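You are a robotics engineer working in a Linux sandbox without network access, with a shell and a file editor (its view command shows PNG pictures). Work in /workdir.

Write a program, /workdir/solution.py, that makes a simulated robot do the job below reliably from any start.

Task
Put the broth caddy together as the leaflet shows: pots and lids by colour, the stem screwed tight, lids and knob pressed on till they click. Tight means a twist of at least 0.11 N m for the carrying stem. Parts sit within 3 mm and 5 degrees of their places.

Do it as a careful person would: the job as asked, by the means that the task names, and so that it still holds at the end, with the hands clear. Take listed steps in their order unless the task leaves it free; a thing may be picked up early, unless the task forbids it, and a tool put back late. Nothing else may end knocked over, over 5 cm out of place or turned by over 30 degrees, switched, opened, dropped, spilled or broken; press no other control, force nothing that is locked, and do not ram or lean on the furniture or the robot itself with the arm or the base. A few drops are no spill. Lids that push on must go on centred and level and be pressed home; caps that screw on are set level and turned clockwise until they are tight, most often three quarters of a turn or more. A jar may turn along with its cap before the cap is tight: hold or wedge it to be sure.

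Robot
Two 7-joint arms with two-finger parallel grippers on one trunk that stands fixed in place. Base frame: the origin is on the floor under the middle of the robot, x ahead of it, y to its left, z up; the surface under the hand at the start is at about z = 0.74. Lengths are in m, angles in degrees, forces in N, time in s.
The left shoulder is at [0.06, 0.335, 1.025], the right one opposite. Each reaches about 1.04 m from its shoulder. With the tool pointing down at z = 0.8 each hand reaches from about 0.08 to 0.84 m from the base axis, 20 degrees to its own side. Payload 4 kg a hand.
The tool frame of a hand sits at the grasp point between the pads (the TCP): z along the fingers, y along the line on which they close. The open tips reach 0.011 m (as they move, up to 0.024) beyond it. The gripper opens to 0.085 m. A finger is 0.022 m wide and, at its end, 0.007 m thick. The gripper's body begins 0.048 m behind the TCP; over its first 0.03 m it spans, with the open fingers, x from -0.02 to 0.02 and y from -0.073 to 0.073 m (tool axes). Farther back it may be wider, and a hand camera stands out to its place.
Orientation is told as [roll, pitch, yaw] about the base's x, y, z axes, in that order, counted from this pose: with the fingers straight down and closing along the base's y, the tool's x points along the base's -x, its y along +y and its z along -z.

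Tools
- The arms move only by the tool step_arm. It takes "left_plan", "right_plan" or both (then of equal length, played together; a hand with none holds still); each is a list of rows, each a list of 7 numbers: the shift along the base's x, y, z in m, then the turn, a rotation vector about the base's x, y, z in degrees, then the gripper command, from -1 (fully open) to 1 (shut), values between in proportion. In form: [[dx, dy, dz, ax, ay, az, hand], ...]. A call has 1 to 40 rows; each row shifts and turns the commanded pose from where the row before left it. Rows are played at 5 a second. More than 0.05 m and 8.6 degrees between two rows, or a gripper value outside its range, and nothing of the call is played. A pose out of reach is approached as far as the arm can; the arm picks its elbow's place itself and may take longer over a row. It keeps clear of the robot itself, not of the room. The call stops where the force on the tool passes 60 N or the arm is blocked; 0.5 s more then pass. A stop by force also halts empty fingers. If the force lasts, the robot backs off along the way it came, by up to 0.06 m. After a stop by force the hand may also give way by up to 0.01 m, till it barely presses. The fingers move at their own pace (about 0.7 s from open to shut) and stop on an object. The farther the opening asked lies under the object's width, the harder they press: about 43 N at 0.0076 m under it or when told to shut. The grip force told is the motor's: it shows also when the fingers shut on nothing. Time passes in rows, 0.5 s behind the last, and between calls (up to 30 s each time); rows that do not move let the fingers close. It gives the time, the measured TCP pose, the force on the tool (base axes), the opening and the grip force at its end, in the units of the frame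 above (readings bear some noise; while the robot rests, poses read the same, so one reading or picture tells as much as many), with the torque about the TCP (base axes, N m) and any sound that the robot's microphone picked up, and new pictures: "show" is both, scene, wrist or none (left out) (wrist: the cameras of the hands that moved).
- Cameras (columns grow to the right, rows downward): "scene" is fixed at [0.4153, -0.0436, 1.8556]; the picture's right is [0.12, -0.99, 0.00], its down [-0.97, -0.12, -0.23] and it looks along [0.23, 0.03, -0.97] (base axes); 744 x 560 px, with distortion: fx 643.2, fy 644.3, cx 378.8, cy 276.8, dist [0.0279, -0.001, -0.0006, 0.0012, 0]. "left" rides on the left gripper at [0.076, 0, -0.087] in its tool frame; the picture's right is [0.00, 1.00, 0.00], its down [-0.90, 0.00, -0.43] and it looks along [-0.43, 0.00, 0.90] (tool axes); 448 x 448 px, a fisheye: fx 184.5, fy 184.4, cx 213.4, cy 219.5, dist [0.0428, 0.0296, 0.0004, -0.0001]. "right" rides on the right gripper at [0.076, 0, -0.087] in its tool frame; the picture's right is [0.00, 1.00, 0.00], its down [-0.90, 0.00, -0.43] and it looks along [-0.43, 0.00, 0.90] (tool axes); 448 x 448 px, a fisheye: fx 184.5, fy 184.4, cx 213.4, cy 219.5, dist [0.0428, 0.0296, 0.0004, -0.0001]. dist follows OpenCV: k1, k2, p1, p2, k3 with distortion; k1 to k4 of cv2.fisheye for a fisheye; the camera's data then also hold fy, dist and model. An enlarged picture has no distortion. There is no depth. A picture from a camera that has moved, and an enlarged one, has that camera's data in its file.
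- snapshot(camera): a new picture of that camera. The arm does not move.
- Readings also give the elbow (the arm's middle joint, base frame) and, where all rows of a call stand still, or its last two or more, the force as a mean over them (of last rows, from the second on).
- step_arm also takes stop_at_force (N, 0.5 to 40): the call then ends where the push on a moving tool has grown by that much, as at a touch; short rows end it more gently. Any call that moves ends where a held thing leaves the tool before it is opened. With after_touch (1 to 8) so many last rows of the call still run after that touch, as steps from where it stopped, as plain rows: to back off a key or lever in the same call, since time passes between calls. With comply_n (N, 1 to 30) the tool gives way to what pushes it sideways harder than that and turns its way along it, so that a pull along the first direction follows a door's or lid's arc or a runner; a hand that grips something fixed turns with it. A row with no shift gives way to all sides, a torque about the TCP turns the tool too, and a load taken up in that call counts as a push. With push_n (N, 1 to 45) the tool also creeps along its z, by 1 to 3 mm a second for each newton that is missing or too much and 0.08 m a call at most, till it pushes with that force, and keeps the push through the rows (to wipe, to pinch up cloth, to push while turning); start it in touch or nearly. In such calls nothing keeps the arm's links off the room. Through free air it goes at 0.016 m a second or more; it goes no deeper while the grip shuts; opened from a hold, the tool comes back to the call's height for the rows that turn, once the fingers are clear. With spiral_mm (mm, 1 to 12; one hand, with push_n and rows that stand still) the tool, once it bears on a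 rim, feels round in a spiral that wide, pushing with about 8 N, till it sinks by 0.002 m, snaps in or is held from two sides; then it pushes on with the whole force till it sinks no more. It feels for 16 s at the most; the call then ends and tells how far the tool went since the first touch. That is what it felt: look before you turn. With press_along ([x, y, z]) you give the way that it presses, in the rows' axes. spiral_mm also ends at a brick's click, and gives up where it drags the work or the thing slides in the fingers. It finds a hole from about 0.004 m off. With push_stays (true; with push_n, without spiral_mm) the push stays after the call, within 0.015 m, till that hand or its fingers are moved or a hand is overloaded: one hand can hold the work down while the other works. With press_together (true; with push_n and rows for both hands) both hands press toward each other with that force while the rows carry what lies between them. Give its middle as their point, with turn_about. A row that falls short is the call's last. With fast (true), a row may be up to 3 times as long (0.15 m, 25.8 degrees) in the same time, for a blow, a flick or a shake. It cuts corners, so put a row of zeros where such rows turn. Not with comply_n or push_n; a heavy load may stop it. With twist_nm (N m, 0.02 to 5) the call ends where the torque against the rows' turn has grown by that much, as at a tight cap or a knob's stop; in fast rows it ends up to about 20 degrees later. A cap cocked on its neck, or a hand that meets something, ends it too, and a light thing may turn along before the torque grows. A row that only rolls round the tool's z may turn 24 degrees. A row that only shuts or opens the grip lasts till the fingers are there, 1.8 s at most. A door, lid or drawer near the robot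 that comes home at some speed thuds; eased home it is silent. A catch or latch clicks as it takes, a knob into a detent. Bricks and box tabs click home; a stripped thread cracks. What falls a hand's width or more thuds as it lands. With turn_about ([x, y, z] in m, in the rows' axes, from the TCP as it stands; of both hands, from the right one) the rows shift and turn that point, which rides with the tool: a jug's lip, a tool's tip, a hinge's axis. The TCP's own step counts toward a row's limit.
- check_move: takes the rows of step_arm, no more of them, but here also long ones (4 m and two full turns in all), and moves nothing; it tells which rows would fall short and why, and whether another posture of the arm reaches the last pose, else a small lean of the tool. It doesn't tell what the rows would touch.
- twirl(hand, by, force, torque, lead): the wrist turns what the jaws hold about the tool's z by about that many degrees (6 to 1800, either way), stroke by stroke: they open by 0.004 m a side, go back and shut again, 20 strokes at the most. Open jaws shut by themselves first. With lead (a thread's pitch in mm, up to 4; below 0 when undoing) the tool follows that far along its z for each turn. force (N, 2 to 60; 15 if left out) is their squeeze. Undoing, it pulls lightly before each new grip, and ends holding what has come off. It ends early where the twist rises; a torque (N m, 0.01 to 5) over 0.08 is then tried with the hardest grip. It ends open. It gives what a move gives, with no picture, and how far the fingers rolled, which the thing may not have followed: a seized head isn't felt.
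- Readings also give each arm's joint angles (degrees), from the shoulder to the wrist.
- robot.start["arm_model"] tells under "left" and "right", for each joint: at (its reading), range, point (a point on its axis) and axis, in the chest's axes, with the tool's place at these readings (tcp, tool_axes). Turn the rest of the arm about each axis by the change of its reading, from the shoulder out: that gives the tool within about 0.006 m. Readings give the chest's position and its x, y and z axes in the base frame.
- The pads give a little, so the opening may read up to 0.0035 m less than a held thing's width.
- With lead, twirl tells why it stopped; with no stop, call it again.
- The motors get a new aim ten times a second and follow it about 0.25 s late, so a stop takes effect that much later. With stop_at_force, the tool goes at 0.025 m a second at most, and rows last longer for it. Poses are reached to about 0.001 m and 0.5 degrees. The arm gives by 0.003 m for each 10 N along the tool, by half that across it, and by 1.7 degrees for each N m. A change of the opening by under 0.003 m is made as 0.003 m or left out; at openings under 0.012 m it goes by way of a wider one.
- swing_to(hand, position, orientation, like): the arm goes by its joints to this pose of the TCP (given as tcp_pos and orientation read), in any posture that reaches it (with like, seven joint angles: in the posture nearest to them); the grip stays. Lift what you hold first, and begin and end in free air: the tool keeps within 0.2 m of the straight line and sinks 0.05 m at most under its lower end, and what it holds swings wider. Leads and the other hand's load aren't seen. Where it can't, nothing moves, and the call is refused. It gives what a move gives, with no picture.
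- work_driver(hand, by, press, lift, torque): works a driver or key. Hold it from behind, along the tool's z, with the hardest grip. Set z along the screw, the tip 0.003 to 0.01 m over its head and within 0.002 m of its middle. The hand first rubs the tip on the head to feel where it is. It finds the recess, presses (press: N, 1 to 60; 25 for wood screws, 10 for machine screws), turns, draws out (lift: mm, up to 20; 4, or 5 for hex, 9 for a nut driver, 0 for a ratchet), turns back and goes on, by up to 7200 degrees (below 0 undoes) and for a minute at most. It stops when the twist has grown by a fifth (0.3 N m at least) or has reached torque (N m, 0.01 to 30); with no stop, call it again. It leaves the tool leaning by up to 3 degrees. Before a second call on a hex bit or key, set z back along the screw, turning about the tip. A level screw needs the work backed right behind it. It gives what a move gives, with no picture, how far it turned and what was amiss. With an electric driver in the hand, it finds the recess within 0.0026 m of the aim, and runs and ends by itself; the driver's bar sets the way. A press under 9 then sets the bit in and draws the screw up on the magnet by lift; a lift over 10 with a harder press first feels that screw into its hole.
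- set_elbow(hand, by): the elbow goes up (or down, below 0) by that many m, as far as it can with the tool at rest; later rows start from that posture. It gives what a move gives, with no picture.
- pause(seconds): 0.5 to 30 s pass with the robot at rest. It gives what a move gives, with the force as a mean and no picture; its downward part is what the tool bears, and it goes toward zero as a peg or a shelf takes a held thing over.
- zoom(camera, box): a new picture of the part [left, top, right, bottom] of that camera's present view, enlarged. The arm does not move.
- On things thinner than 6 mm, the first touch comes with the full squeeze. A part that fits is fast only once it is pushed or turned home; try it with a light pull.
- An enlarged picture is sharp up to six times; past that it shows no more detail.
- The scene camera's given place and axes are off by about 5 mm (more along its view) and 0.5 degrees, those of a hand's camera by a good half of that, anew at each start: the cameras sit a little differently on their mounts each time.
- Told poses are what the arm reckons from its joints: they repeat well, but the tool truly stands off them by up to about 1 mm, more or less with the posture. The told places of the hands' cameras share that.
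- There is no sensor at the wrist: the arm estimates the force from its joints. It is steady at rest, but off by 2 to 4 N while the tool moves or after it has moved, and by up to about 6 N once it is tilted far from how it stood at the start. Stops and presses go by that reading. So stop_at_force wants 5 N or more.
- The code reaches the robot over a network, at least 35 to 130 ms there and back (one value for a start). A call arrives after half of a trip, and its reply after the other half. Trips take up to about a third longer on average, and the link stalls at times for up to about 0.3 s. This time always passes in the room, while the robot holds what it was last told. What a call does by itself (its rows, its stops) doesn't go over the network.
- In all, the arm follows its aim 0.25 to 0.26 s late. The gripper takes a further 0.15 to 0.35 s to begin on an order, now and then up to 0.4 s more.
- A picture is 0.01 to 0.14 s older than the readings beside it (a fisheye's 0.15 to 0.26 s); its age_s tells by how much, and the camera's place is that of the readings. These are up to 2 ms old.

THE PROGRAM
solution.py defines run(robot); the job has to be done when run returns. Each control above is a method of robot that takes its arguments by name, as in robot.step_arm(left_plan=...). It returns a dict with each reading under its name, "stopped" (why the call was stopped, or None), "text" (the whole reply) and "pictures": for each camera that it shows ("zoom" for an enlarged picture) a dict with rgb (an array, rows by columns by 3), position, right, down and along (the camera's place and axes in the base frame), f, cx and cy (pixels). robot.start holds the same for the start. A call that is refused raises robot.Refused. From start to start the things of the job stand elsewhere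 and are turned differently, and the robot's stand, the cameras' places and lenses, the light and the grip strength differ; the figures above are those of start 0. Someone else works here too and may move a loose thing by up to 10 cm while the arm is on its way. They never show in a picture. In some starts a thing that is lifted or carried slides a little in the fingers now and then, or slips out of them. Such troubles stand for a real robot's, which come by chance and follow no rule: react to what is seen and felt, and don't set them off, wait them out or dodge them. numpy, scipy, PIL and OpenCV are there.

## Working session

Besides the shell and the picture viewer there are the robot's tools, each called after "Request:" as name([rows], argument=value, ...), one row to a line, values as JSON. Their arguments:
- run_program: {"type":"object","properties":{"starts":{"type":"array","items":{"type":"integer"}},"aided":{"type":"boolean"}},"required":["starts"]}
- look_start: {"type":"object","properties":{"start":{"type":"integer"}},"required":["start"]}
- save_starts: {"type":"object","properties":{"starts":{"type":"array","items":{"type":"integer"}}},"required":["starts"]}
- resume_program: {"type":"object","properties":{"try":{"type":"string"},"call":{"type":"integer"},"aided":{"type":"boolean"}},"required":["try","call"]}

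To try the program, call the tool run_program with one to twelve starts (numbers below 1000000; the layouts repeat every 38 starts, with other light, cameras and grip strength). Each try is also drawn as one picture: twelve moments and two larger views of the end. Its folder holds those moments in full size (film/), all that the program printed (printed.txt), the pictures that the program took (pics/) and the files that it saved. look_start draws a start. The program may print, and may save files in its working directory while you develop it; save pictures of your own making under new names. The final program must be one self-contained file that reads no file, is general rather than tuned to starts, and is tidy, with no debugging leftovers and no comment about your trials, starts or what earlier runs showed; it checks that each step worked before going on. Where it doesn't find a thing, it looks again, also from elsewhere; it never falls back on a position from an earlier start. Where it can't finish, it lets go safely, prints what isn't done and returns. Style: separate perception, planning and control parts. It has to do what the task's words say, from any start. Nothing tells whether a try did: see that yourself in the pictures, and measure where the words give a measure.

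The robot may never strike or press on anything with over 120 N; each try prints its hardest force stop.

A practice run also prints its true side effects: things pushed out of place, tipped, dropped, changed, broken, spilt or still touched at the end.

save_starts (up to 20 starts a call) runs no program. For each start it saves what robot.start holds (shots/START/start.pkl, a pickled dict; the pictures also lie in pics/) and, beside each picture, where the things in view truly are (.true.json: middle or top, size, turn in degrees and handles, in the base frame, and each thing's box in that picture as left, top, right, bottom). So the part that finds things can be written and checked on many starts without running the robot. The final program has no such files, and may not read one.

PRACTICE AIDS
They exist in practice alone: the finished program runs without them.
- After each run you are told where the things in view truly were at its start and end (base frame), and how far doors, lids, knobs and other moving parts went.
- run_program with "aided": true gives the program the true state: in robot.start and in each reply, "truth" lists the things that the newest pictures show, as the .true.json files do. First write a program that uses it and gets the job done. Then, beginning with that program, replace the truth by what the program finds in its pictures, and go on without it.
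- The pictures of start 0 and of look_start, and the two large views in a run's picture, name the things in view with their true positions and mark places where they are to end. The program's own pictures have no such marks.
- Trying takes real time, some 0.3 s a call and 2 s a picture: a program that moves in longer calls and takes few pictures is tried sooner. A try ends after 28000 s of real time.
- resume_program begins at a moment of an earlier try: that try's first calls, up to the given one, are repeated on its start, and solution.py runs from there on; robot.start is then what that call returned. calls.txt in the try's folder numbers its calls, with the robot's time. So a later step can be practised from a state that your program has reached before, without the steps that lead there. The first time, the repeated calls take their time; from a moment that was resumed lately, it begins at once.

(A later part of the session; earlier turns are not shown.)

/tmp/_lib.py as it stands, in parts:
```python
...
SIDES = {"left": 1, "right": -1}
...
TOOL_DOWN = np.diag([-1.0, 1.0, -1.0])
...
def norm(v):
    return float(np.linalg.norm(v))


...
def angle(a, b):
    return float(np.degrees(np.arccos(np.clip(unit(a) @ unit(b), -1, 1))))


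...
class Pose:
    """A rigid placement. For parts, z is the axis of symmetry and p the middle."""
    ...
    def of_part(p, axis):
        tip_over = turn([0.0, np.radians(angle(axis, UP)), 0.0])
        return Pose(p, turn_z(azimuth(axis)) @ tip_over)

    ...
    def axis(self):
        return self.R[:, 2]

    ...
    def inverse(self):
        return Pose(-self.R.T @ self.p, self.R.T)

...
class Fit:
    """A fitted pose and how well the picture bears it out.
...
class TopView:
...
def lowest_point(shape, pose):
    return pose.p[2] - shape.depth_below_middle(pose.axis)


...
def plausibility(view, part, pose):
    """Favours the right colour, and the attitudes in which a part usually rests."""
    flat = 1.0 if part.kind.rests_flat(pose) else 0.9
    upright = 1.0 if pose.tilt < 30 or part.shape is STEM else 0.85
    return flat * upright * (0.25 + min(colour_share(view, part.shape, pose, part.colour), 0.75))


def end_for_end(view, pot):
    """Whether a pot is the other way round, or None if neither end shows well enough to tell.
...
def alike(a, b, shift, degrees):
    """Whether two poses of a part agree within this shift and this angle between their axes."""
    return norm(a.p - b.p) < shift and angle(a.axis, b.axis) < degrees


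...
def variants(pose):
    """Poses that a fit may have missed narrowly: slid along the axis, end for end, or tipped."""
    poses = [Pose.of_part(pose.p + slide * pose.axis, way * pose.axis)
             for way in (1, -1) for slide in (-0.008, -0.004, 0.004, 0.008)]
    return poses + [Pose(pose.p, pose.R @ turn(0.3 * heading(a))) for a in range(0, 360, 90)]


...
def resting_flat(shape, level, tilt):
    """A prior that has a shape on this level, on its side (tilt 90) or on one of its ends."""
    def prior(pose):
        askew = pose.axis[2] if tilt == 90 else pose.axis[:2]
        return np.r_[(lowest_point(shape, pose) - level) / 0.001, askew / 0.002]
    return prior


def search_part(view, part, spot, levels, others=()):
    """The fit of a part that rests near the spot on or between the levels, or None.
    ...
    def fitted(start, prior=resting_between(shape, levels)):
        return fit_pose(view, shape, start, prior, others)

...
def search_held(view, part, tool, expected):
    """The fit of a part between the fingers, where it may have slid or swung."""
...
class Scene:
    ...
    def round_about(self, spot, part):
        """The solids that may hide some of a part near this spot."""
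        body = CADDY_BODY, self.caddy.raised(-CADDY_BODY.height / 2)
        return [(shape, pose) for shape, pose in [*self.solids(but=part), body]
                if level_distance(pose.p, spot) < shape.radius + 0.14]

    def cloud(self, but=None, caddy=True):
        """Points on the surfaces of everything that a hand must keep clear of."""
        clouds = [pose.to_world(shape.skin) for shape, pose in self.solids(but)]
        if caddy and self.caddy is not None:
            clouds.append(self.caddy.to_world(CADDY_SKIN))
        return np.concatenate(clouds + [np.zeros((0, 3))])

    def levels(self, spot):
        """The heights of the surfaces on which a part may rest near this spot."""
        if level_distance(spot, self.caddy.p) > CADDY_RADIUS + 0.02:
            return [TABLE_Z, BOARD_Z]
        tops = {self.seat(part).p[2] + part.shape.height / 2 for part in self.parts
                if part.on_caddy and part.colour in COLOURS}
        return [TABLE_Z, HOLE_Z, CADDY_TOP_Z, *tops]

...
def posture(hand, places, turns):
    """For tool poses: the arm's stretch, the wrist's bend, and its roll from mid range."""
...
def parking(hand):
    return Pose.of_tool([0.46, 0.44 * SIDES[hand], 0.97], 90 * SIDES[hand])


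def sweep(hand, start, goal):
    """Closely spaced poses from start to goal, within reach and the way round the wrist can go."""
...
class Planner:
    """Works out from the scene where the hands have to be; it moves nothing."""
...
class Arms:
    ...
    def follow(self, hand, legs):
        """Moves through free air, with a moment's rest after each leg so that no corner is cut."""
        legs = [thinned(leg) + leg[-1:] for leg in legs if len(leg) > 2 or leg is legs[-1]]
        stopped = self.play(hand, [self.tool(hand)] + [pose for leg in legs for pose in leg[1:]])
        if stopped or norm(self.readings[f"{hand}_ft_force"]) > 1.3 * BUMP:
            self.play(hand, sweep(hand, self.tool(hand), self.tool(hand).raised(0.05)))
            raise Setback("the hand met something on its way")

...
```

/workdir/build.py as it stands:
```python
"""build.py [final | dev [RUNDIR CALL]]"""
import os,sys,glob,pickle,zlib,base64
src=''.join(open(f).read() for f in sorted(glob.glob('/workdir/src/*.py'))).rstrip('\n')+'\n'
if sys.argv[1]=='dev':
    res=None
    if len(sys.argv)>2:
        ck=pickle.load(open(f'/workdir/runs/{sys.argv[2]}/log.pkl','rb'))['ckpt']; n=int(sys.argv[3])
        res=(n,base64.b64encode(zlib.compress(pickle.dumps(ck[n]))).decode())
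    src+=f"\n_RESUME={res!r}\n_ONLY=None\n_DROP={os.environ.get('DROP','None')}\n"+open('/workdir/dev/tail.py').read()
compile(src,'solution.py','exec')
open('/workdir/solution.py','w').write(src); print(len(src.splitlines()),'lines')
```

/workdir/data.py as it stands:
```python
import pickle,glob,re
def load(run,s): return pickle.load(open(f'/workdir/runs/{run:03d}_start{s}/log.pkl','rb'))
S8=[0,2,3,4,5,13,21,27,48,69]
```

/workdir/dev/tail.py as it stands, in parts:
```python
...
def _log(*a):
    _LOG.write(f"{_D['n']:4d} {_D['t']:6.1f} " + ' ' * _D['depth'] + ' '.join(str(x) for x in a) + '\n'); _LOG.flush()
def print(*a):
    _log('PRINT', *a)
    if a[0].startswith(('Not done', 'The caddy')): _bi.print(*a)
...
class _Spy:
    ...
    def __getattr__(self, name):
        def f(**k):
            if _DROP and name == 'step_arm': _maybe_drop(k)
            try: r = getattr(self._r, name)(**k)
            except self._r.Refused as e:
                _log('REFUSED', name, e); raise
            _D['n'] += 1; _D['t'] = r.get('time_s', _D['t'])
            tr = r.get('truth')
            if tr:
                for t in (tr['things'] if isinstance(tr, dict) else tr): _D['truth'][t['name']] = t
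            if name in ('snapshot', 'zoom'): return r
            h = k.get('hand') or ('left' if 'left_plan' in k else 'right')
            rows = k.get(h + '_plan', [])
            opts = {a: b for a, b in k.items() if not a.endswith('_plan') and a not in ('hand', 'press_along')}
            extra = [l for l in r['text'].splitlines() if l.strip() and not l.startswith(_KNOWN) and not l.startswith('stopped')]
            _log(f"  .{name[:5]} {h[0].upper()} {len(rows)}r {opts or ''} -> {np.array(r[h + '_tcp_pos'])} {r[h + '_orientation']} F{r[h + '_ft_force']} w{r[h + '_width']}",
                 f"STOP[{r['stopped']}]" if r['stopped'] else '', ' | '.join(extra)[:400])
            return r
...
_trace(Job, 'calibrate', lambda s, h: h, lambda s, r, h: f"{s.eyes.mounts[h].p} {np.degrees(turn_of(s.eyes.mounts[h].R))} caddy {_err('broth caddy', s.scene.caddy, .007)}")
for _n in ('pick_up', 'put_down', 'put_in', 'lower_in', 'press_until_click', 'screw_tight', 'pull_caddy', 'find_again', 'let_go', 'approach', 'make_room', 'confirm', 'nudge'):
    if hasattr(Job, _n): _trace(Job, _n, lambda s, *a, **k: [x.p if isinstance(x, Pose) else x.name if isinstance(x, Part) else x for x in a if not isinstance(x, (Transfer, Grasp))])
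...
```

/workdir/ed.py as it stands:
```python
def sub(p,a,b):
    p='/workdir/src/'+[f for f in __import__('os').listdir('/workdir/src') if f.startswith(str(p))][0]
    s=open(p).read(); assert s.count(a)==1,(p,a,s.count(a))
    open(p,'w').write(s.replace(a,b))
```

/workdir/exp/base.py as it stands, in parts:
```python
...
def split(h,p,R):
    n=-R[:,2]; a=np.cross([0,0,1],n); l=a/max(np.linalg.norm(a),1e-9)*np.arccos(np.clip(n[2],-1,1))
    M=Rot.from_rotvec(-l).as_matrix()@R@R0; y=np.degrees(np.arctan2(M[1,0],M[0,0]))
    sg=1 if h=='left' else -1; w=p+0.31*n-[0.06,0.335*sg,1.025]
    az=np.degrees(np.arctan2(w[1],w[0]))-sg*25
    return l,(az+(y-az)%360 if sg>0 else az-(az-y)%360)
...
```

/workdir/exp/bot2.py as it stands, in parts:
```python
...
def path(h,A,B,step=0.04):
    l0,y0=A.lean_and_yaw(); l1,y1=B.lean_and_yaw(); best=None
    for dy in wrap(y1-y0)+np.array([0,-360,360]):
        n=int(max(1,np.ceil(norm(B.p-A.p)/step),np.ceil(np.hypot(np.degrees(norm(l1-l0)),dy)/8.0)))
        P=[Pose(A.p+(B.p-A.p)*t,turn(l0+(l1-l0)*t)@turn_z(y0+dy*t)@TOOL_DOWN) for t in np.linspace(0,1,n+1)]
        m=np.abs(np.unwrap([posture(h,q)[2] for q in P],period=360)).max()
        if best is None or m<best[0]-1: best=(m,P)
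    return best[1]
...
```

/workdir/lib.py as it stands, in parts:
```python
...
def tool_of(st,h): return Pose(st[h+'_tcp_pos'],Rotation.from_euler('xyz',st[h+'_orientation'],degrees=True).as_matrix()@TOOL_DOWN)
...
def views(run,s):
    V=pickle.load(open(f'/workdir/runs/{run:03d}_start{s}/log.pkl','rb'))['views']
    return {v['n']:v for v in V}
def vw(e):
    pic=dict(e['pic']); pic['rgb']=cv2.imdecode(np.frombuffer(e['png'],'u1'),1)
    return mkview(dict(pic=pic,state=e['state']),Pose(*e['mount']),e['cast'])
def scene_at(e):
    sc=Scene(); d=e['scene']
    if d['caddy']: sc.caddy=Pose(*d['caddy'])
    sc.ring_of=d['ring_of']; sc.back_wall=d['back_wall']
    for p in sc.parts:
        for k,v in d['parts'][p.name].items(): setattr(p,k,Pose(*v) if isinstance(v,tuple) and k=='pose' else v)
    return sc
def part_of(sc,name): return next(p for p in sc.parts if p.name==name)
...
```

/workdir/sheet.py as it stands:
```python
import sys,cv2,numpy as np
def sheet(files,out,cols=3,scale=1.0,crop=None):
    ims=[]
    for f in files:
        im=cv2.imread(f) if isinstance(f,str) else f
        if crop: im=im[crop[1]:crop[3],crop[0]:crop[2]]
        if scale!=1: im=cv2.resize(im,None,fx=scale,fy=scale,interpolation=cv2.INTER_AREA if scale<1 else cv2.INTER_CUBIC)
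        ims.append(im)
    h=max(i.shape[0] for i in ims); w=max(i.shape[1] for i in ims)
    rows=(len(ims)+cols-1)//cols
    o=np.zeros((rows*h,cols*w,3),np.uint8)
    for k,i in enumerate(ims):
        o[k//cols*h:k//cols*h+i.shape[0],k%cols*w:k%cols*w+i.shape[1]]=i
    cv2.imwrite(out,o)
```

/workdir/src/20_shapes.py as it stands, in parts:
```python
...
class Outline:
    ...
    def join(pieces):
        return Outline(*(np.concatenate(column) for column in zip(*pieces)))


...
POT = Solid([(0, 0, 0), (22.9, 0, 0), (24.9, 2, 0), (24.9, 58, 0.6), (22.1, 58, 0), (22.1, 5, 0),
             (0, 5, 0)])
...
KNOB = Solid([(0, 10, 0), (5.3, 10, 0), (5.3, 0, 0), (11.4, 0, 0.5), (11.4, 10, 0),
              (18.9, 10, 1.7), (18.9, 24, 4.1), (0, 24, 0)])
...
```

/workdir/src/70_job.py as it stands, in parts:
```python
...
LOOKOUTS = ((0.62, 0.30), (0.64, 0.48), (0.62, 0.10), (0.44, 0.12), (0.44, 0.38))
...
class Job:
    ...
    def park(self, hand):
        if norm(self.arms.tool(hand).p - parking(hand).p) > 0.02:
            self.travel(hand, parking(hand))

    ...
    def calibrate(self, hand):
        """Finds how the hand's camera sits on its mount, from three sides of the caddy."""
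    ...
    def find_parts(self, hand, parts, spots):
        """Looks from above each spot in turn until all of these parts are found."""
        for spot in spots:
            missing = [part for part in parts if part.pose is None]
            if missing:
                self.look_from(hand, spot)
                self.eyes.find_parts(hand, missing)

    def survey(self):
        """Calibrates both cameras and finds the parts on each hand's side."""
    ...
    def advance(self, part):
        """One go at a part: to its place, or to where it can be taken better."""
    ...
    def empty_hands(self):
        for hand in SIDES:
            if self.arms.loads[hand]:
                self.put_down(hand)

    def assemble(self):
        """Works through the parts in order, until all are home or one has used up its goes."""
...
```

View /tmp/a.png

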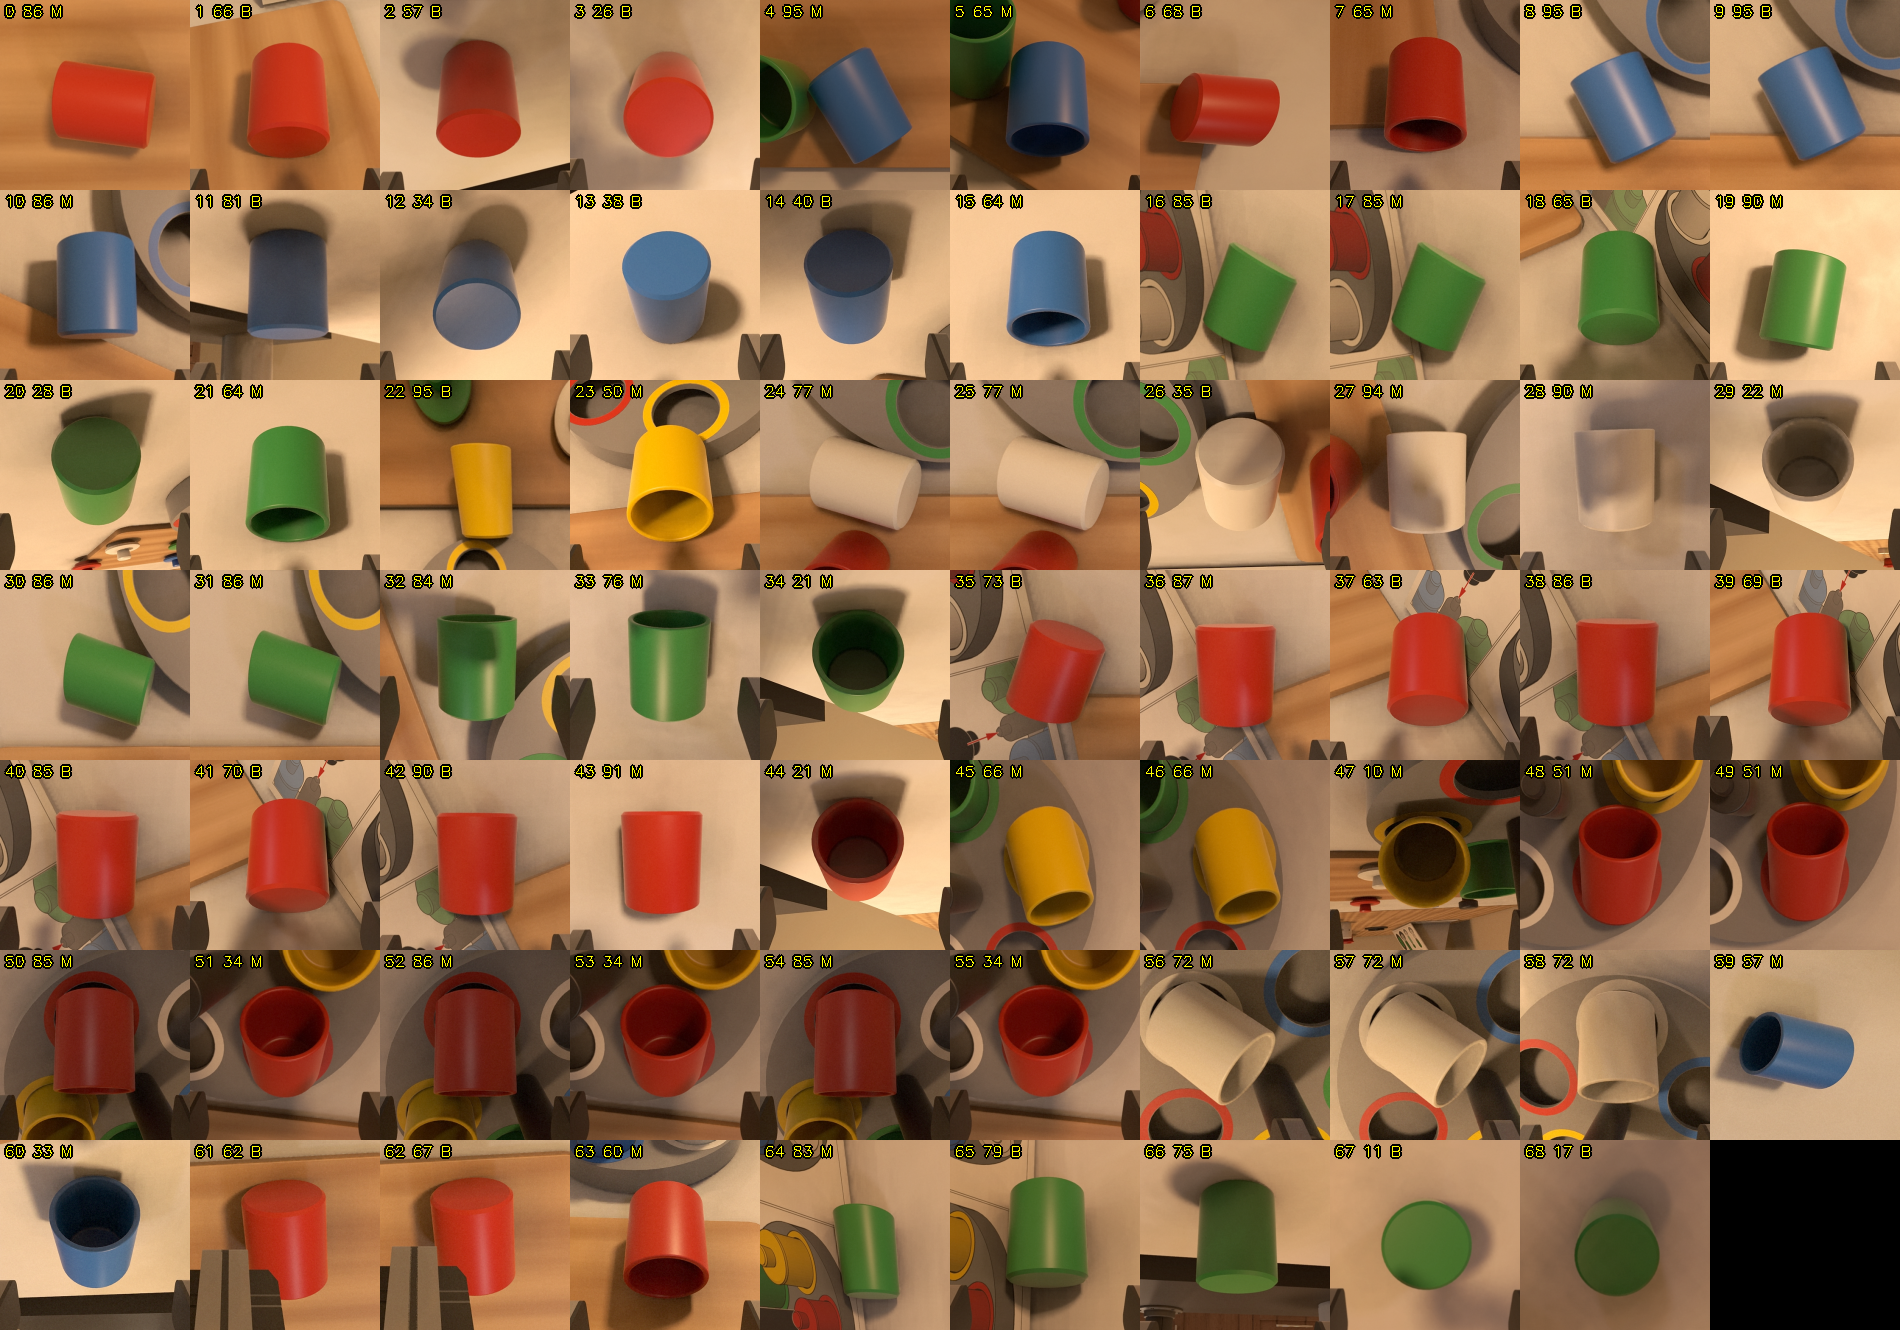

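```bash
cd /workdir && python - <<'EOF'
from ed import sub
sub(10,'''    def raised(self, by):''','''    def reversed(self):
        """A part's pose turned end for end."""
        return Pose.of_part(self.p, -self.axis)

    def raised(self, by):''')
sub(35,'''    count = 33 if shape is KNOB or part.astray else 7
    best = max(map(fitted, guesses[:count]), key=merit)
    best = max([best, *map(fitted, variants(best.pose))], key=merit)
    starts = [best.pose] + guesses[:2 + len(known)]
    flat_fits = [fitted(pose, resting_flat(shape, level, tilt))
                 for tilt, level, pose in itertools.product(kind.flat_tilts, levels, starts)
                 if abs(pose.tilt - tilt) < 25 and abs(lowest_point(shape, pose) - level) < 0.015]
    best = max([best, *flat_fits], key=merit)
    if shape is POT:
        reverse = end_for_end(view, best.pose)
        if reverse is None:
            reverse = any(angle(best.pose.axis, last.axis) > 160 for last in known)
        if reverse:
            best = Fit(shape, Pose.of_part(best.pose.p, -best.pose.axis), view, others)
''','''    count = 33 if shape is KNOB or part.astray else 7
    fits = [fitted(guess) for guess in guesses[:count]]
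    fits += [fitted(variant) for variant in variants(max(fits, key=merit).pose)]
    leader = max(fits, key=merit).pose
    starts = [leader, leader.reversed()] + guesses[:2 + len(known)]
    fits += [fitted(pose, resting_flat(shape, level, tilt))
             for tilt, level, pose in itertools.product(kind.flat_tilts, levels, starts)
             if abs(pose.tilt - tilt) < 25 and abs(lowest_point(shape, pose) - level) < 0.015]
    best = max(fits, key=merit)
    if shape is POT and end_for_end(view, best.pose):
        turned = best.pose.reversed()
        best = max([fitted(turned), *(fit for fit in fits if alike(fit.pose, turned, 0.01, 20))],
                   key=merit)
''')
sub(35,'''        stayed = any(alike(pose, last, 0.004, 8) for last in known)
        return (1 + 0.08 * flat + 0.08 * stayed) * fit.evidence * plausibility(view, part, pose)
''','''        stayed = any(alike(pose, last, 0.004, 8) for last in known)
        flipped = any(alike(pose.reversed(), last, 0.01, 20) for last in known)
        favour = 1 + 0.08 * flat + 0.08 * stayed - 0.1 * flipped
        return favour * fit.evidence * plausibility(view, part, pose)
''')
sub(35,'''tool.inverse() @ Pose.of_part(best.pose.p, -best.pose.axis), 1)''','''tool.inverse() @ best.pose.reversed(), 1)''')
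EOF
cat > /tmp/t.py <<'EOF'
import sys; sys.path.insert(0,'/workdir')
from lib import *
from multiprocessing import Pool
cases=pickle.load(open('/tmp/ends.pkl','rb'))
dec={}
for i,(r,s,n,name,p,a,tt,e) in enumerate(cases):
    v=vw(e); ee=end_for_end(v,Pose.of_part(p,a))
    if ee is not None: dec[i]=-a if ee else a
def truth(i):
    r,s,n,name,p,a,tt,e=cases[i]
    if tt>170: return a*np.sign(-a[2])
    if tt<80 or 95<tt<100 or tt==82: return a*np.sign(a[2]*(90-tt))
    js=[j for j in dec if cases[j][:2]==(r,s) and cases[j][3]==name and norm(cases[j][4]-p)<.012 and abs(dec[j]@a)>.9]
    return a*np.sign(a@dec[min(js,key=lambda j:abs(j-i))]) if js else None
def job(i):
    r,s,n,name,p,a,tt,e=cases[i]; t=truth(i)
    v=vw(e); sc=scene_at(e); part=part_of(sc,name); part.astray=True
    others=sc.round_about(p,part); out=[]
    w=np.sign((v.camera.p-p)@a); ang=angle(v.camera.p-p-w*a*.029,w*a)
    if ang<60 or t is None: return None
    for known in (None,Pose.of_part(p,t),Pose.of_part(p,-t)):
        part.pose=known
        f=search_part(v,part,p,sc.levels(p),others)
        out.append('none' if f is None else ('ok ' if f.pose.axis@t>0 else 'BAD')+' %.2f %.1f'%(f.support,norm(f.pose.p-e['truth'][name.split()[0]+' broth pot']['centre'])*1e3))
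    return i,round(ang),out
with Pool(2) as P:
    for o in P.imap(job,range(len(cases))):
        if o: print(*o,flush=True)
EOF
time OMP_NUM_THREADS=1 python /tmp/t.py
```

```text
0 86 ['BAD 0.88 2.0', 'ok  0.93 2.2', 'BAD 0.88 2.0']
1 66 ['ok  0.92 3.6', 'ok  0.92 3.6', 'ok  0.92 3.6']
4 95 ['ok  0.99 2.1', 'ok  0.99 2.1', 'ok  0.99 2.1']
5 65 ['ok  0.92 2.9', 'ok  0.92 2.9', 'ok  0.92 2.9']
6 68 ['ok  0.96 2.5', 'ok  0.96 2.5', 'ok  0.96 2.5']
7 65 ['ok  0.92 1.7', 'ok  0.92 1.7', 'ok  0.92 1.7']
8 95 ['ok  0.91 1.9', 'ok  0.91 1.9', 'BAD 0.88 2.0']
9 95 ['ok  0.90 1.8', 'ok  0.90 1.8', 'BAD 0.88 2.0']
10 86 ['BAD 0.87 2.0', 'BAD 0.87 2.0', 'BAD 0.87 2.0']
11 81 ['ok  0.94 2.4', 'ok  0.93 2.3', 'ok  0.94 2.4']
15 64 ['ok  0.92 1.0', 'ok  0.93 1.0', 'ok  0.92 1.0']
16 85 ['ok  0.87 2.3', 'ok  0.87 2.3', 'ok  0.87 2.3']
17 85 ['ok  0.88 2.3', 'ok  0.88 2.3', 'ok  0.88 2.3']
18 65 ['ok  0.95 1.5', 'ok  0.95 1.5', 'ok  0.95 1.5']
19 90 ['BAD 0.91 2.0', 'ok  0.97 1.8', 'BAD 0.89 1.8']
21 64 ['ok  0.92 1.2', 'ok  0.92 1.2', 'ok  0.92 1.2']
22 95 ['ok  0.96 2.8', 'ok  0.96 2.8', 'ok  0.96 2.8']
24 77 ['BAD 0.80 1.9', 'ok  0.86 1.9', 'BAD 0.80 1.9']
25 77 ['BAD 0.80 2.1', 'ok  0.85 2.1', 'BAD 0.80 2.1']
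27 94 ['ok  0.93 1.9', 'ok  0.93 1.9', 'ok  0.93 1.9']
28 90 ['ok  0.82 0.5', 'ok  0.82 0.5', 'ok  0.82 0.5']
33 76 ['ok  0.90 1.4', 'ok  0.90 1.4', 'ok  0.90 1.4']
35 73 ['ok  0.90 0.4', 'ok  0.90 0.4', 'ok  0.90 0.4']
36 87 ['ok  0.89 1.6', 'ok  0.89 1.6', 'BAD 0.81 1.1']
37 63 ['ok  0.97 1.4', 'ok  0.97 1.4', 'ok  0.97 1.4']
38 86 ['ok  0.90 1.7', 'ok  0.90 1.7', 'BAD 0.79 1.9']
39 69 ['ok  0.96 2.0', 'ok  0.96 2.0', 'ok  0.96 2.0']
40 85 ['ok  0.89 1.5', 'ok  0.89 1.5', 'BAD 0.79 2.9']
41 70 ['ok  0.97 1.2', 'ok  0.97 1.2', 'ok  0.97 1.2']
42 90 ['ok  0.88 1.8', 'ok  0.88 1.8', 'ok  0.88 1.8']
43 91 ['BAD 0.88 1.4', 'ok  0.98 0.5', 'BAD 0.88 1.4']
45 66 ['ok  0.87 0.9', 'ok  0.87 0.9', 'ok  0.87 0.9']
46 66 ['ok  0.87 0.9', 'ok  0.87 0.9', 'ok  0.87 0.9']
50 85 ['BAD 0.82 1.2', 'ok  0.91 1.3', 'BAD 0.82 1.2']
52 86 ['BAD 0.80 2.2', 'ok  0.89 1.6', 'BAD 0.80 2.2']
54 85 ['ok  0.90 1.7', 'ok  0.90 1.7', 'ok  0.90 1.7']
56 72 ['ok  0.86 1.9', 'ok  0.86 1.9', 'ok  0.86 1.9']
57 72 ['ok  0.86 1.9', 'ok  0.86 1.9', 'ok  0.86 1.9']
58 72 ['ok  0.84 2.0', 'ok  0.84 2.0', 'ok  0.84 2.0']
61 62 ['ok  0.94 1.5', 'ok  0.94 1.5', 'ok  0.94 1.5']
62 67 ['ok  0.94 1.8', 'ok  0.94 1.8', 'ok  0.94 1.8']
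66 75 ['ok  0.92 2.1', 'ok  0.92 2.1', 'ok  0.92 2.1']
real	3m26.555s
user	6m42.390s
sys	0m1.657s
```

```bash
cd /workdir && python - <<'EOF'
from ed import sub
sub(35,'''    if shape is POT and end_for_end(view, best.pose):
        turned = best.pose.reversed()
        best = max([fitted(turned), *(fit for fit in fits if alike(fit.pose, turned, 0.01, 20))],
                   key=merit)
''','''    if shape is POT:
        fits += [fitted(best.pose.reversed()), Fit(shape, best.pose.reversed(), view, others)]
        best = right_way_round(view, best, fits, known)
''')
sub(35,'''        flipped = any(alike(pose.reversed(), last, 0.01, 20) for last in known)
        favour = 1 + 0.08 * flat + 0.08 * stayed - 0.1 * flipped
        return favour * fit.evidence * plausibility(view, part, pose)
''','''        return (1 + 0.08 * flat + 0.08 * stayed) * fit.evidence * plausibility(view, part, pose)
''')
sub(35,'''def clashes(pose, others):''','''def right_way_round(view, pot, fits, known):
    """The fit of a pot, or the best of the fits that have it end for end if that is likelier."""
    def likelihood(fit):
        return fit.support + 0.03 * any(alike(fit.pose, last, 0.02, 20) for last in known)

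    rival = max((fit for fit in fits if alike(fit.pose, pot.pose.reversed(), 0.01, 20)),
                key=likelihood)
    reverse = end_for_end(view, pot.pose)
    if reverse is None:
        reverse = likelihood(rival) > likelihood(pot)
    return rival if reverse else pot


def clashes(pose, others):''')
EOF
time OMP_NUM_THREADS=1 python /tmp/t.py | grep -v "ok.*ok.*ok"; python t_one.py "15:30:green pot:149,153,165,168,170,173,177"
```

```text
8 95 ['ok  0.91 1.9', 'ok  0.91 1.9', 'BAD 0.88 2.0']
9 95 ['ok  0.90 1.8', 'ok  0.90 1.8', 'BAD 0.88 2.0']
10 86 ['BAD 0.87 2.0', 'BAD 0.87 2.0', 'BAD 0.87 2.0']
28 90 ['BAD 0.82 2.1', 'ok  0.82 0.5', 'BAD 0.82 2.1']
149 (array([0.8342, 0.0132, 0.7641]), 90.00110836538484) [0.834, 0.013, 0.765] 90
153 (array([0.8342, 0.0124, 0.7646]), 90.19893960799773) [0.834, 0.013, 0.765] 90
165 (array([ 0.3691, -0.08  ,  0.7691]), 179.86252570028495) [0.371, -0.08, 0.77] 177
168 (array([ 0.3699, -0.0802,  0.7698]), 178.7385297669939) [0.371, -0.08, 0.77] 177
170 (array([ 0.3697, -0.0804,  0.7695]), 179.77659618007917) [0.371, -0.08, 0.77] 177
173 None [0.371, -0.08, 0.77] 177
177 None [0.371, -0.08, 0.77] 177
real	3m23.371s
user	6m34.023s
sys	0m1.758s
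```

```bash
cd /workdir && cat > t_pots.py <<'EOF'
from lib import *
import re
from multiprocessing import Pool
def job(s):
    out=[]
    V=views(15,s)
    for l in open(f'/workdir/runs/015_start{s}/log.txt'):
        m=re.search(r'< track_part (\w+ pot) \[([^\]]*)\] tilt ([\d.]+)@(-?\d+) ERR \[([^\]]*)\] truetilt (\d+).*sup ([\d.]+)',l)
        n=int(l.split()[0])
        if m and int(m[6])<40:
            e=V[n]; v=vw(e); sc=scene_at(e); part=part_of(sc,m[1]); part.mirages=[]
            p=np.array(m[2].split(),float); t=e['truth'][m[1].split()[0]+' broth pot']
            f=search_part(v,part,p,sc.levels(p),sc.round_about(p,part))
            out.append(('track',s,n,float(m[7]),f.support if f else 0,norm(np.array(m[5].split(),float)),norm(f.pose.p-t['centre'])*1e3 if f else 99,abs(float(m[3])-t['tilt']),abs(f.pose.tilt-t['tilt']) if f else 99))
        m=re.search(r'< measure_load .*-> \[([^\]]*)\] tilt ([\d.]+)@(-?\d+) ERR \[([^\]]*)\] truetilt (\d+).*sup ([\d.]+)',l)
        if m:
            e=V[n]; ld=e['scene']['loads'][e['hand']]
            if 'pot' not in ld[0]: continue
            v=vw(e); sc=scene_at(e); part=part_of(sc,ld[0]); t=e['truth'][ld[0].split()[0]+' broth pot']
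            f=search_held(v,part,tool_of(e['state'],e['hand']),Pose(*ld[1]))
            out.append(('held',s,n,float(m[6]),f.support,norm(np.array(m[4].split(),float)),norm(f.pose.p-t['centre'])*1e3,abs(float(m[2])-t['tilt']),abs(f.pose.tilt-t['tilt'])))
    return out
with Pool(2) as P: R=sum(P.map(job,[4,5,25,26,29,33,34,36,37]),[])
for k in('track','held'):
    A=np.array([r[3:] for r in R if r[0]==k]); print(k,len(A),'sup old/new, err old/new, tilt old/new\n mean',A.mean(0),'\n min',A.min(0),'\n max',A.max(0))
for r in R:
    if r[6]>3 or r[8]>3: print(r)
EOF
time OMP_NUM_THREADS=1 python t_pots.py
python - <<'EOF'
import sys; sys.path.insert(0,'/workdir')
from lib import *
d=pickle.load(open('/workdir/shots/35/start.pkl','rb'))
for h in('left','right'):
    m=d['arm_model'][h]; print(h,[ (j['range']) for j in (m['joints'] if 'joints' in m else m)] if True else '')
for s in (4,5,25,26,29,30,33,34,36,37):
    V=views(15,s)
    for h in ('left','right'):
        J=np.array([e['state'][h+'_joint angles'] for e in V.values() if norm(np.array(e['state'][h+'_tcp_pos'])-parking(h).p)<.02])
        if len(J): print(s,h,J.min(0),J.max(0))
EOF
```

```text
track 101 sup old/new, err old/new, tilt old/new
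 mean [0.9197 0.9225 1.3916 1.4795 0.1267 0.1461] 
 min [0.77   0.7987 0.2449 0.3303 0.     0.0016] 
 max [ 0.97    0.9682 29.5774 29.5333  0.6     0.8658]
held 45 sup old/new, err old/new, tilt old/new
 mean [0.8289 0.8382 1.4271 1.257  0.3711 0.3658] 
 min [0.71   0.6936 0.2449 0.3661 0.     0.0216] 
 max [0.92   0.9143 3.3764 3.0332 1.1    2.3271]
('track', 4, 234, 0.91, 0.9055159118182629, 29.577356203690687, 29.53330855860919, 0.0, 0.030095644537489242)
('track', 5, 159, 0.94, 0.9359905273854935, 4.505552130427524, 4.536707716596865, 0.4, 0.3651019184691856)
('held', 26, 178, 0.74, 0.72992891876477, 2.833725463060951, 3.033187371720622, 1.1, 0.9635463739410198)
('track', 33, 16, 0.77, 0.7987317900547726, 0.6480740698407861, 3.5311775575263655, 0.0, 0.8658328425140268)
('track', 37, 16, 0.81, 0.8527568529455453, 1.2369316876852983, 4.002055507414159, 0.0, 0.7967631152042433)
real	1m9.787s
user	2m6.456s
sys	0m0.225s
Traceback (most recent call last):
  File "<stdin>", line 5, in <module>
TypeError: string indices must be integers, not 'str'
```

```bash
cd /workdir && python - <<'EOF'
import sys; sys.path.insert(0,'/workdir')
from lib import *
d=pickle.load(open('/workdir/shots/35/start.pkl','rb'))
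m=d['arm_model']['right']; print({k:(v if k in('at','range') else '...') for k,v in m.items()})
m=d['arm_model']['left']; print({k:(v if k in('at','range') else '...') for k,v in m.items()})
print(d['right_elbow'])
for s in (4,5,25,26,29,30,33,34,36,37):
    V=views(15,s)
    for h in ('left','right'):
        J=np.array([e['state'][h+'_joint angles'] for e in V.values() if norm(np.array(e['state'][h+'_tcp_pos'])-parking(h).p)<.02])
        if len(J): print(s,h,J.min(0),J.max(0))
for h in('left','right'): print(posture(h,parking(h).p,parking(h).R))
EOF
```

```text
{'at': [30.98, 26.66, 54.03, 84.38, -21.69, 79.88, -156.08], 'range': [[-175.0, 175.0], [-126.0, 126.0], [-175.0, 175.0], [2.0, 145.0], [-175.0, 175.0], [-117.0, 117.0], [-175.0, 175.0]], 'point': '...', 'axis': '...', 'slides': '...', 'tcp': '...', 'tool_axes': '...'}
{'at': [17.03, 21.62, -21.55, 75.81, 7.79, 84.08, 142.03], 'range': [[-175.0, 175.0], [-126.0, 126.0], [-175.0, 175.0], [2.0, 145.0], [-175.0, 175.0], [-117.0, 117.0], [-175.0, 175.0]], 'point': '...', 'axis': '...', 'slides': '...', 'tcp': '...', 'tool_axes': '...'}
[0.2302, -0.237, 1.3993]
4 left [-43.9  18.9 -39.4  97.5   1.7  62.7  90. ] [-18.5  23.6  -4.2  98.5  16.   64.4 103.8]
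4 right [-52.3  20.2 -54.6  96.8   7.5  63.4  81.1] [-30.6  28.5 -20.2  97.8  25.   67.6  98.4]
5 left [-51.3  21.6 -51.8  97.4  11.9  63.6  83.8] [-37.2  27.2 -29.8  97.9  22.7  66.4  93.8]
5 right [-45.6  19.8 -42.3  97.3   7.   63.1  88.4] [-29.3  24.4 -18.7  98.1  17.6  65.2  98.4]
25 left [-44.2  20.7 -40.4  97.4   9.1  63.4  89. ] [-32.3  23.8 -23.1  97.9  16.9  64.6  96.5]
25 right [-55.8  19.5 -62.6  96.6   6.   63.   76.1] [-27.   32.2 -15.6  98.2  30.4  70.3  99.3]
26 left [-39.5  20.4 -32.8  97.7   7.6  63.2  92.5] [-30.5  22.  -20.2  98.2  13.1  63.5  98.5]
26 right [-42.4  19.8 -37.7  97.5   6.6  62.9  90.4] [-29.   23.3 -18.2  98.2  15.6  64.6  98.4]
29 left [-164.8  -34.5 -131.3   96.8  -33.9   62.9   95.7] [-20.8  21.1  -7.   98.2  10.1  74.2 141.6]
29 right [-54.6  20.  -59.3  96.7   7.1  63.   78.3] [-29.5  30.5 -19.   98.   28.   69.2  98.3]
30 left [-42.6  18.8 -38.2  97.1  -2.3  62.7  90. ] [-11.7  23.6   5.4  98.5  15.9  65.1 108.1]
30 right [-47.6  19.3 -45.6  97.2   4.6  63.   86.2] [-25.2  25.3 -12.8  98.2  19.5  65.7 101.3]
33 left [-54.9  22.2 -59.8  97.2  13.2  64.   77.9] [-39.1  30.6 -32.6  97.8  28.4  68.8  92.7]
33 right [-48.1  20.2 -46.6  97.4   7.4  63.1  85.9] [-30.2  25.6 -19.6  97.8  20.2  65.7  98.2]
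34 left [-56.6  20.9 -63.5  97.    9.7  63.5  75.6] [-34.   32.5 -25.2  97.8  30.7  70.1  96.1]
34 right [-50.2  20.4 -50.4  96.9   8.6  63.2  83.9] [-31.6  27.1 -22.   98.   22.3  66.8  96.7]
36 left [-30.4  19.1 -20.1  97.8   5.   62.5  97.8] [-25.6  20.4 -13.4  98.6   7.7  63.2 100.6]
36 right [-45.2  20.  -41.9  97.4   7.   63.2  88.5] [-29.8  24.4 -19.   97.9  17.6  65.   98.7]
37 left [-50.3  21.1 -50.5  96.9  10.   63.6  83.8] [-34.4  27.1 -25.8  97.9  22.3  66.8  95.8]
37 right [-53.   20.5 -55.8  97.1   8.6  63.4  80.7] [-31.5  28.8 -21.8  97.7  25.5  67.7  97.1]
(array(0.4858), np.float64(64.3728069378427), np.float64(-90.37594329696402))
(array(0.4858), np.float64(64.3728069378427), np.float64(90.37594329696402))
```

```bash
cd /workdir && python - <<'EOF'
import sys; sys.path.insert(0,'/workdir')
from lib import *
for r,ss in ((15,(4,5,25,26,29,30,33,34,36,37)),(12,(6,7,8,9,10,11,12,14,15,17,18,19)),(13,(20,22,23,24))):
  for s in ss:
    V=views(r,s); out=[]
    for h in ('left','right'):
        D=[];J=[]
        for n,e in V.items():
            t=tool_of(e['state'],h); j=e['state'][h+'_joint angles']
            D.append(j[6]+SIDES[h]*posture(h,t.p,t.R)[2]); J.append(j)
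        D=np.array(D);J=np.array(J)
        out.append(f"{h[0]} d7 {D.min():4.0f} {D.max():4.0f} J1 {J[:,0].min():4.0f} {J[:,0].max():4.0f} J2 {J[:,1].min():4.0f} J3 {J[:,2].min():4.0f} {J[:,2].max():4.0f}")
    print(r,s,' | '.join(out))
d=pickle.load(open('/workdir/shots/35/start.pkl','rb'))
t=tool_of(d,'right'); print(posture('right',t.p,t.R))
EOF
grep -c "out of reach" runs/01[25]*/log.txt | grep -v ':0'
```

```text
15 4 l d7   -6   34 J1  -44   78 J2   19 J3  -45   35 | r d7  -42   20 J1  -52   43 J2   20 J3  -74   21
15 5 l d7   -7   10 J1  -51   47 J2   22 J3  -52    3 | r d7  -11   19 J1  -46   45 J2   20 J3  -46   22
15 25 l d7  -25    8 J1  -44   45 J2   21 J3  -59    5 | r d7  -27   24 J1  -56   35 J2   20 J3  -63   26
15 26 l d7  -18   15 J1  -40   44 J2   20 J3  -47   11 | r d7   -8   15 J1  -42   37 J2   20 J3  -39   19
15 29 l d7   -3   69 J1 -174   42 J2  -75 J3 -144   13 | r d7  -37   23 J1  -55   45 J2   -9 J3  -78   25
15 30 l d7  -10   18 J1  -43   52 J2   19 J3  -41   19 | r d7  -27   10 J1  -48   47 J2   17 J3  -63    2
15 33 l d7  -12   20 J1  -55   61 J2   22 J3  -60    9 | r d7  -36   17 J1  -48   43 J2   17 J3  -66   21
15 34 l d7  -17   39 J1  -60   68 J2  -17 J3  -64   13 | r d7  -41   12 J1  -50   40 J2   20 J3  -72    0
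15 36 l d7   -5   22 J1  -30   52 J2   19 J3  -32   13 | r d7  -35   20 J1  -45   37 J2   20 J3  -70   21
15 37 l d7  -10   29 J1  -50   50 J2  -11 J3  -50   17 | r d7  -27   15 J1  -53   38 J2   20 J3  -72   19
12 6 l d7  -10   12 J1  -54   60 J2   20 J3  -57   12 | r d7  -34    7 J1  -49   39 J2   20 J3  -72   -5
12 7 l d7  -16    9 J1  -46   36 J2   21 J3  -51   -0 | r d7  -29   18 J1  -31   47 J2   20 J3  -56   20
12 8 l d7   -2   33 J1  -33   56 J2   19 J3  -24   35 | r d7  -41   10 J1  -46   40 J2   20 J3  -69   -6
12 9 l d7  -14   32 J1  -45   42 J2   19 J3  -38   28 | r d7  -31   18 J1  -45   94 J2   20 J3  -70   34
12 10 l d7  -15   14 J1  -30   49 J2   19 J3  -42   19 | r d7   -9    6 J1  -48   36 J2   22 J3  -47    4
12 11 l d7    0  136 J1  -29   34 J2   19 J3  -24   18 | r d7  -24   12 J1  -43   38 J2   20 J3  -59    3
12 12 l d7   -5   23 J1  -34   60 J2   20 J3  -31   19 | r d7  -24   20 J1  -30   48 J2   20 J3  -60   22
12 14 l d7  -23   13 J1  -41   39 J2   20 J3  -55    6 | r d7  -17   24 J1  -55   51 J2   20 J3  -60   21
12 15 l d7   -2   28 J1  -45   64 J2   20 J3  -42   19 | r d7  -48    9 J1  -53   44 J2   21 J3  -74   -4
12 17 l d7   -6   17 J1  -30   42 J2   20 J3  -32   14 | r d7  -16   10 J1  -50   52 J2   21 J3  -53    6
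12 18 l d7    0   35 J1  -21   44 J2   19 J3  -18   27 | r d7  -30   21 J1  -44   56 J2   20 J3  -70   41
12 19 l d7   -6   55 J1  -35   44 J2   20 J3  -34   26 | r d7  -18   25 J1  -54   38 J2   20 J3  -58   22
13 20 l d7   -2   35 J1  -27   64 J2   19 J3  -29   33 | r d7  -44   65 J1  -48   73 J2   19 J3  -63   35
13 22 l d7  -14   26 J1  -46   70 J2   16 J3  -45   31 | r d7  -44   12 J1  -49   55 J2   17 J3  -69    7
13 23 l d7  -25   39 J1  -39   58 J2   16 J3  -52   40 | r d7  -45   18 J1  -49   53 J2   11 J3  -66   20
13 24 l d7  -52   14 J1  -46   45 J2   19 J3  -64   12 | r d7  -35   20 J1  -50   47 J2   20 J3  -74   22
(array(0.5546), np.float64(77.1089325914973), np.float64(171.12510314366878))
runs/015_start35/log.txt:4
```

```bash
cd /workdir && python - <<'EOF'
from ed import sub
sub(50,'''SPINS = np.array''','''PARKED_JOINTS = (-38, 22, -30, 98, 12, 64, 93)
SPINS = np.array''')
sub(50,'''def stacked(poses):''','''def is_twisted(hand, tool, joints):
    """Whether the joints are wound far from the posture that the plans reckon with."""
    _, bend, roll = posture(hand, tool.p, tool.R)
    return abs(joints[0]) > 120 or (bend > 25 and abs(joints[6] + SIDES[hand] * roll) > 70)


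def stacked(poses):''')
sub(60,'''    def call(self, control''','''    def joints(self, hand):
        return self.readings[f"{hand}_joint angles"]

    def call(self, control''')
sub(60,'''    def line_up(self, hand, goal):''','''    def swing(self, hand, goal, joints):
        """Goes to the goal by the joints, into a posture like this one, if there is a way."""
        turned = Rotation.from_matrix(goal.R @ TOOL_DOWN).as_euler("xyz", degrees=True)
        with contextlib.suppress(Setback):
            self.call("swing_to", hand=hand, position=goal.p.tolist(),
                      orientation=turned.tolist(), like=list(joints))

    def line_up(self, hand, goal):''')
sub(0,'''import itertools
''','''import contextlib
import itertools
''')
sub(70,'''    def look_from(self''','''    def untwist(self):
        """Lifts an arm that is wound the wrong way round and swings it to its parking place."""
        arms = self.arms
        for hand in SIDES:
            tool, aside = arms.tool(hand), parking(hand)
            if is_twisted(hand, tool, arms.joints(hand)):
                arms.follow(hand, [sweep(hand, tool, tool.raised(max(aside.p[2] - tool.p[2], 0)))])
                arms.swing(hand, aside, PARKED_JOINTS)

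    def look_from(self''')
sub(70,'''        self.planner = Planner(self.scene)
''','''        self.planner = Planner(self.scene)
        self.surveyed = set()
''')
sub(70,'''        """Calibrates both cameras and finds the parts on each hand's side."""
        scene = self.scene
        stem, pots, lids, knob = scene.steps
        for hand, parts in (("left", stem + pots), ("right", lids + knob)):
            self.calibrate(hand)
            self.find_parts(hand, parts, [(x, y * SIDES[hand]) for x, y in LOOKOUTS[:3]])
        scene.back_wall = scene.cloud()[:, 0].max()
''','''        """Once for each hand: calibrates its camera and finds the parts on its side."""
        scene = self.scene
        stem, pots, lids, knob = scene.steps
        for hand, parts in (("left", stem + pots), ("right", lids + knob)):
            if hand not in self.surveyed:
                self.calibrate(hand)
                self.find_parts(hand, parts, [(x, y * SIDES[hand]) for x, y in LOOKOUTS[:3]])
                scene.back_wall = scene.cloud()[:, 0].max()
                self.surveyed.add(hand)
''')
sub(70,'''                self.empty_hands()
                self.advance(part)
''','''                self.empty_hands()
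                self.untwist()
                self.survey()
                self.advance(part)
''')
sub(70,'''        try:
            self.survey()
            self.assemble()
        except Setback as setback:
            print(f"Cannot go on: {setback}")
        for clear_up in (self.empty_hands, lambda: self.park("left"), lambda: self.park("right")):
''','''        self.assemble()
        for clear_up in (self.empty_hands, lambda: self.park("left"), lambda: self.park("right")):
''')
EOF
python - <<'EOF'
import re
p='/workdir/dev/tail.py'; s=open(p).read()
s=s.replace("'confirm', 'nudge'):","'confirm', 'nudge'):").replace("""extra = [l for l""","""if name == 'swing_to': _log('SWING joints', r[h + '_joint angles'])
            extra = [l for l""")
open(p,'w').write(s)
EOF
python build.py dev; sed -n '/def empty_hands/,$p' src/70_job.py
```

```text
2228 lines
    def empty_hands(self):
        for hand in SIDES:
            if self.arms.loads[hand]:
                self.put_down(hand)

    def assemble(self):
        """Works through the parts in order, until all are home or one has used up its goes."""
        while (part := self.scene.next_part()) and part.goes < GOES_PER_PART:
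            part.goes += 1
            try:
                self.empty_hands()
                self.untwist()
                self.survey()
                self.advance(part)
            except Setback as setback:
                part.setbacks += 1
                print(f"{part.name}: {setback}")

    def run(self):
        self.assemble()
        for clear_up in (self.empty_hands, lambda: self.park("left"), lambda: self.park("right")):
            try:
                clear_up()
            except Setback as setback:
                print(f"While clearing the hands: {setback}")
        left_over = [part.name for part in self.scene.parts if not part.done]
        print(f"Not done: {', '.join(left_over)}" if left_over else "The caddy is put together.")


def run(robot):
    Job(robot).run()
```

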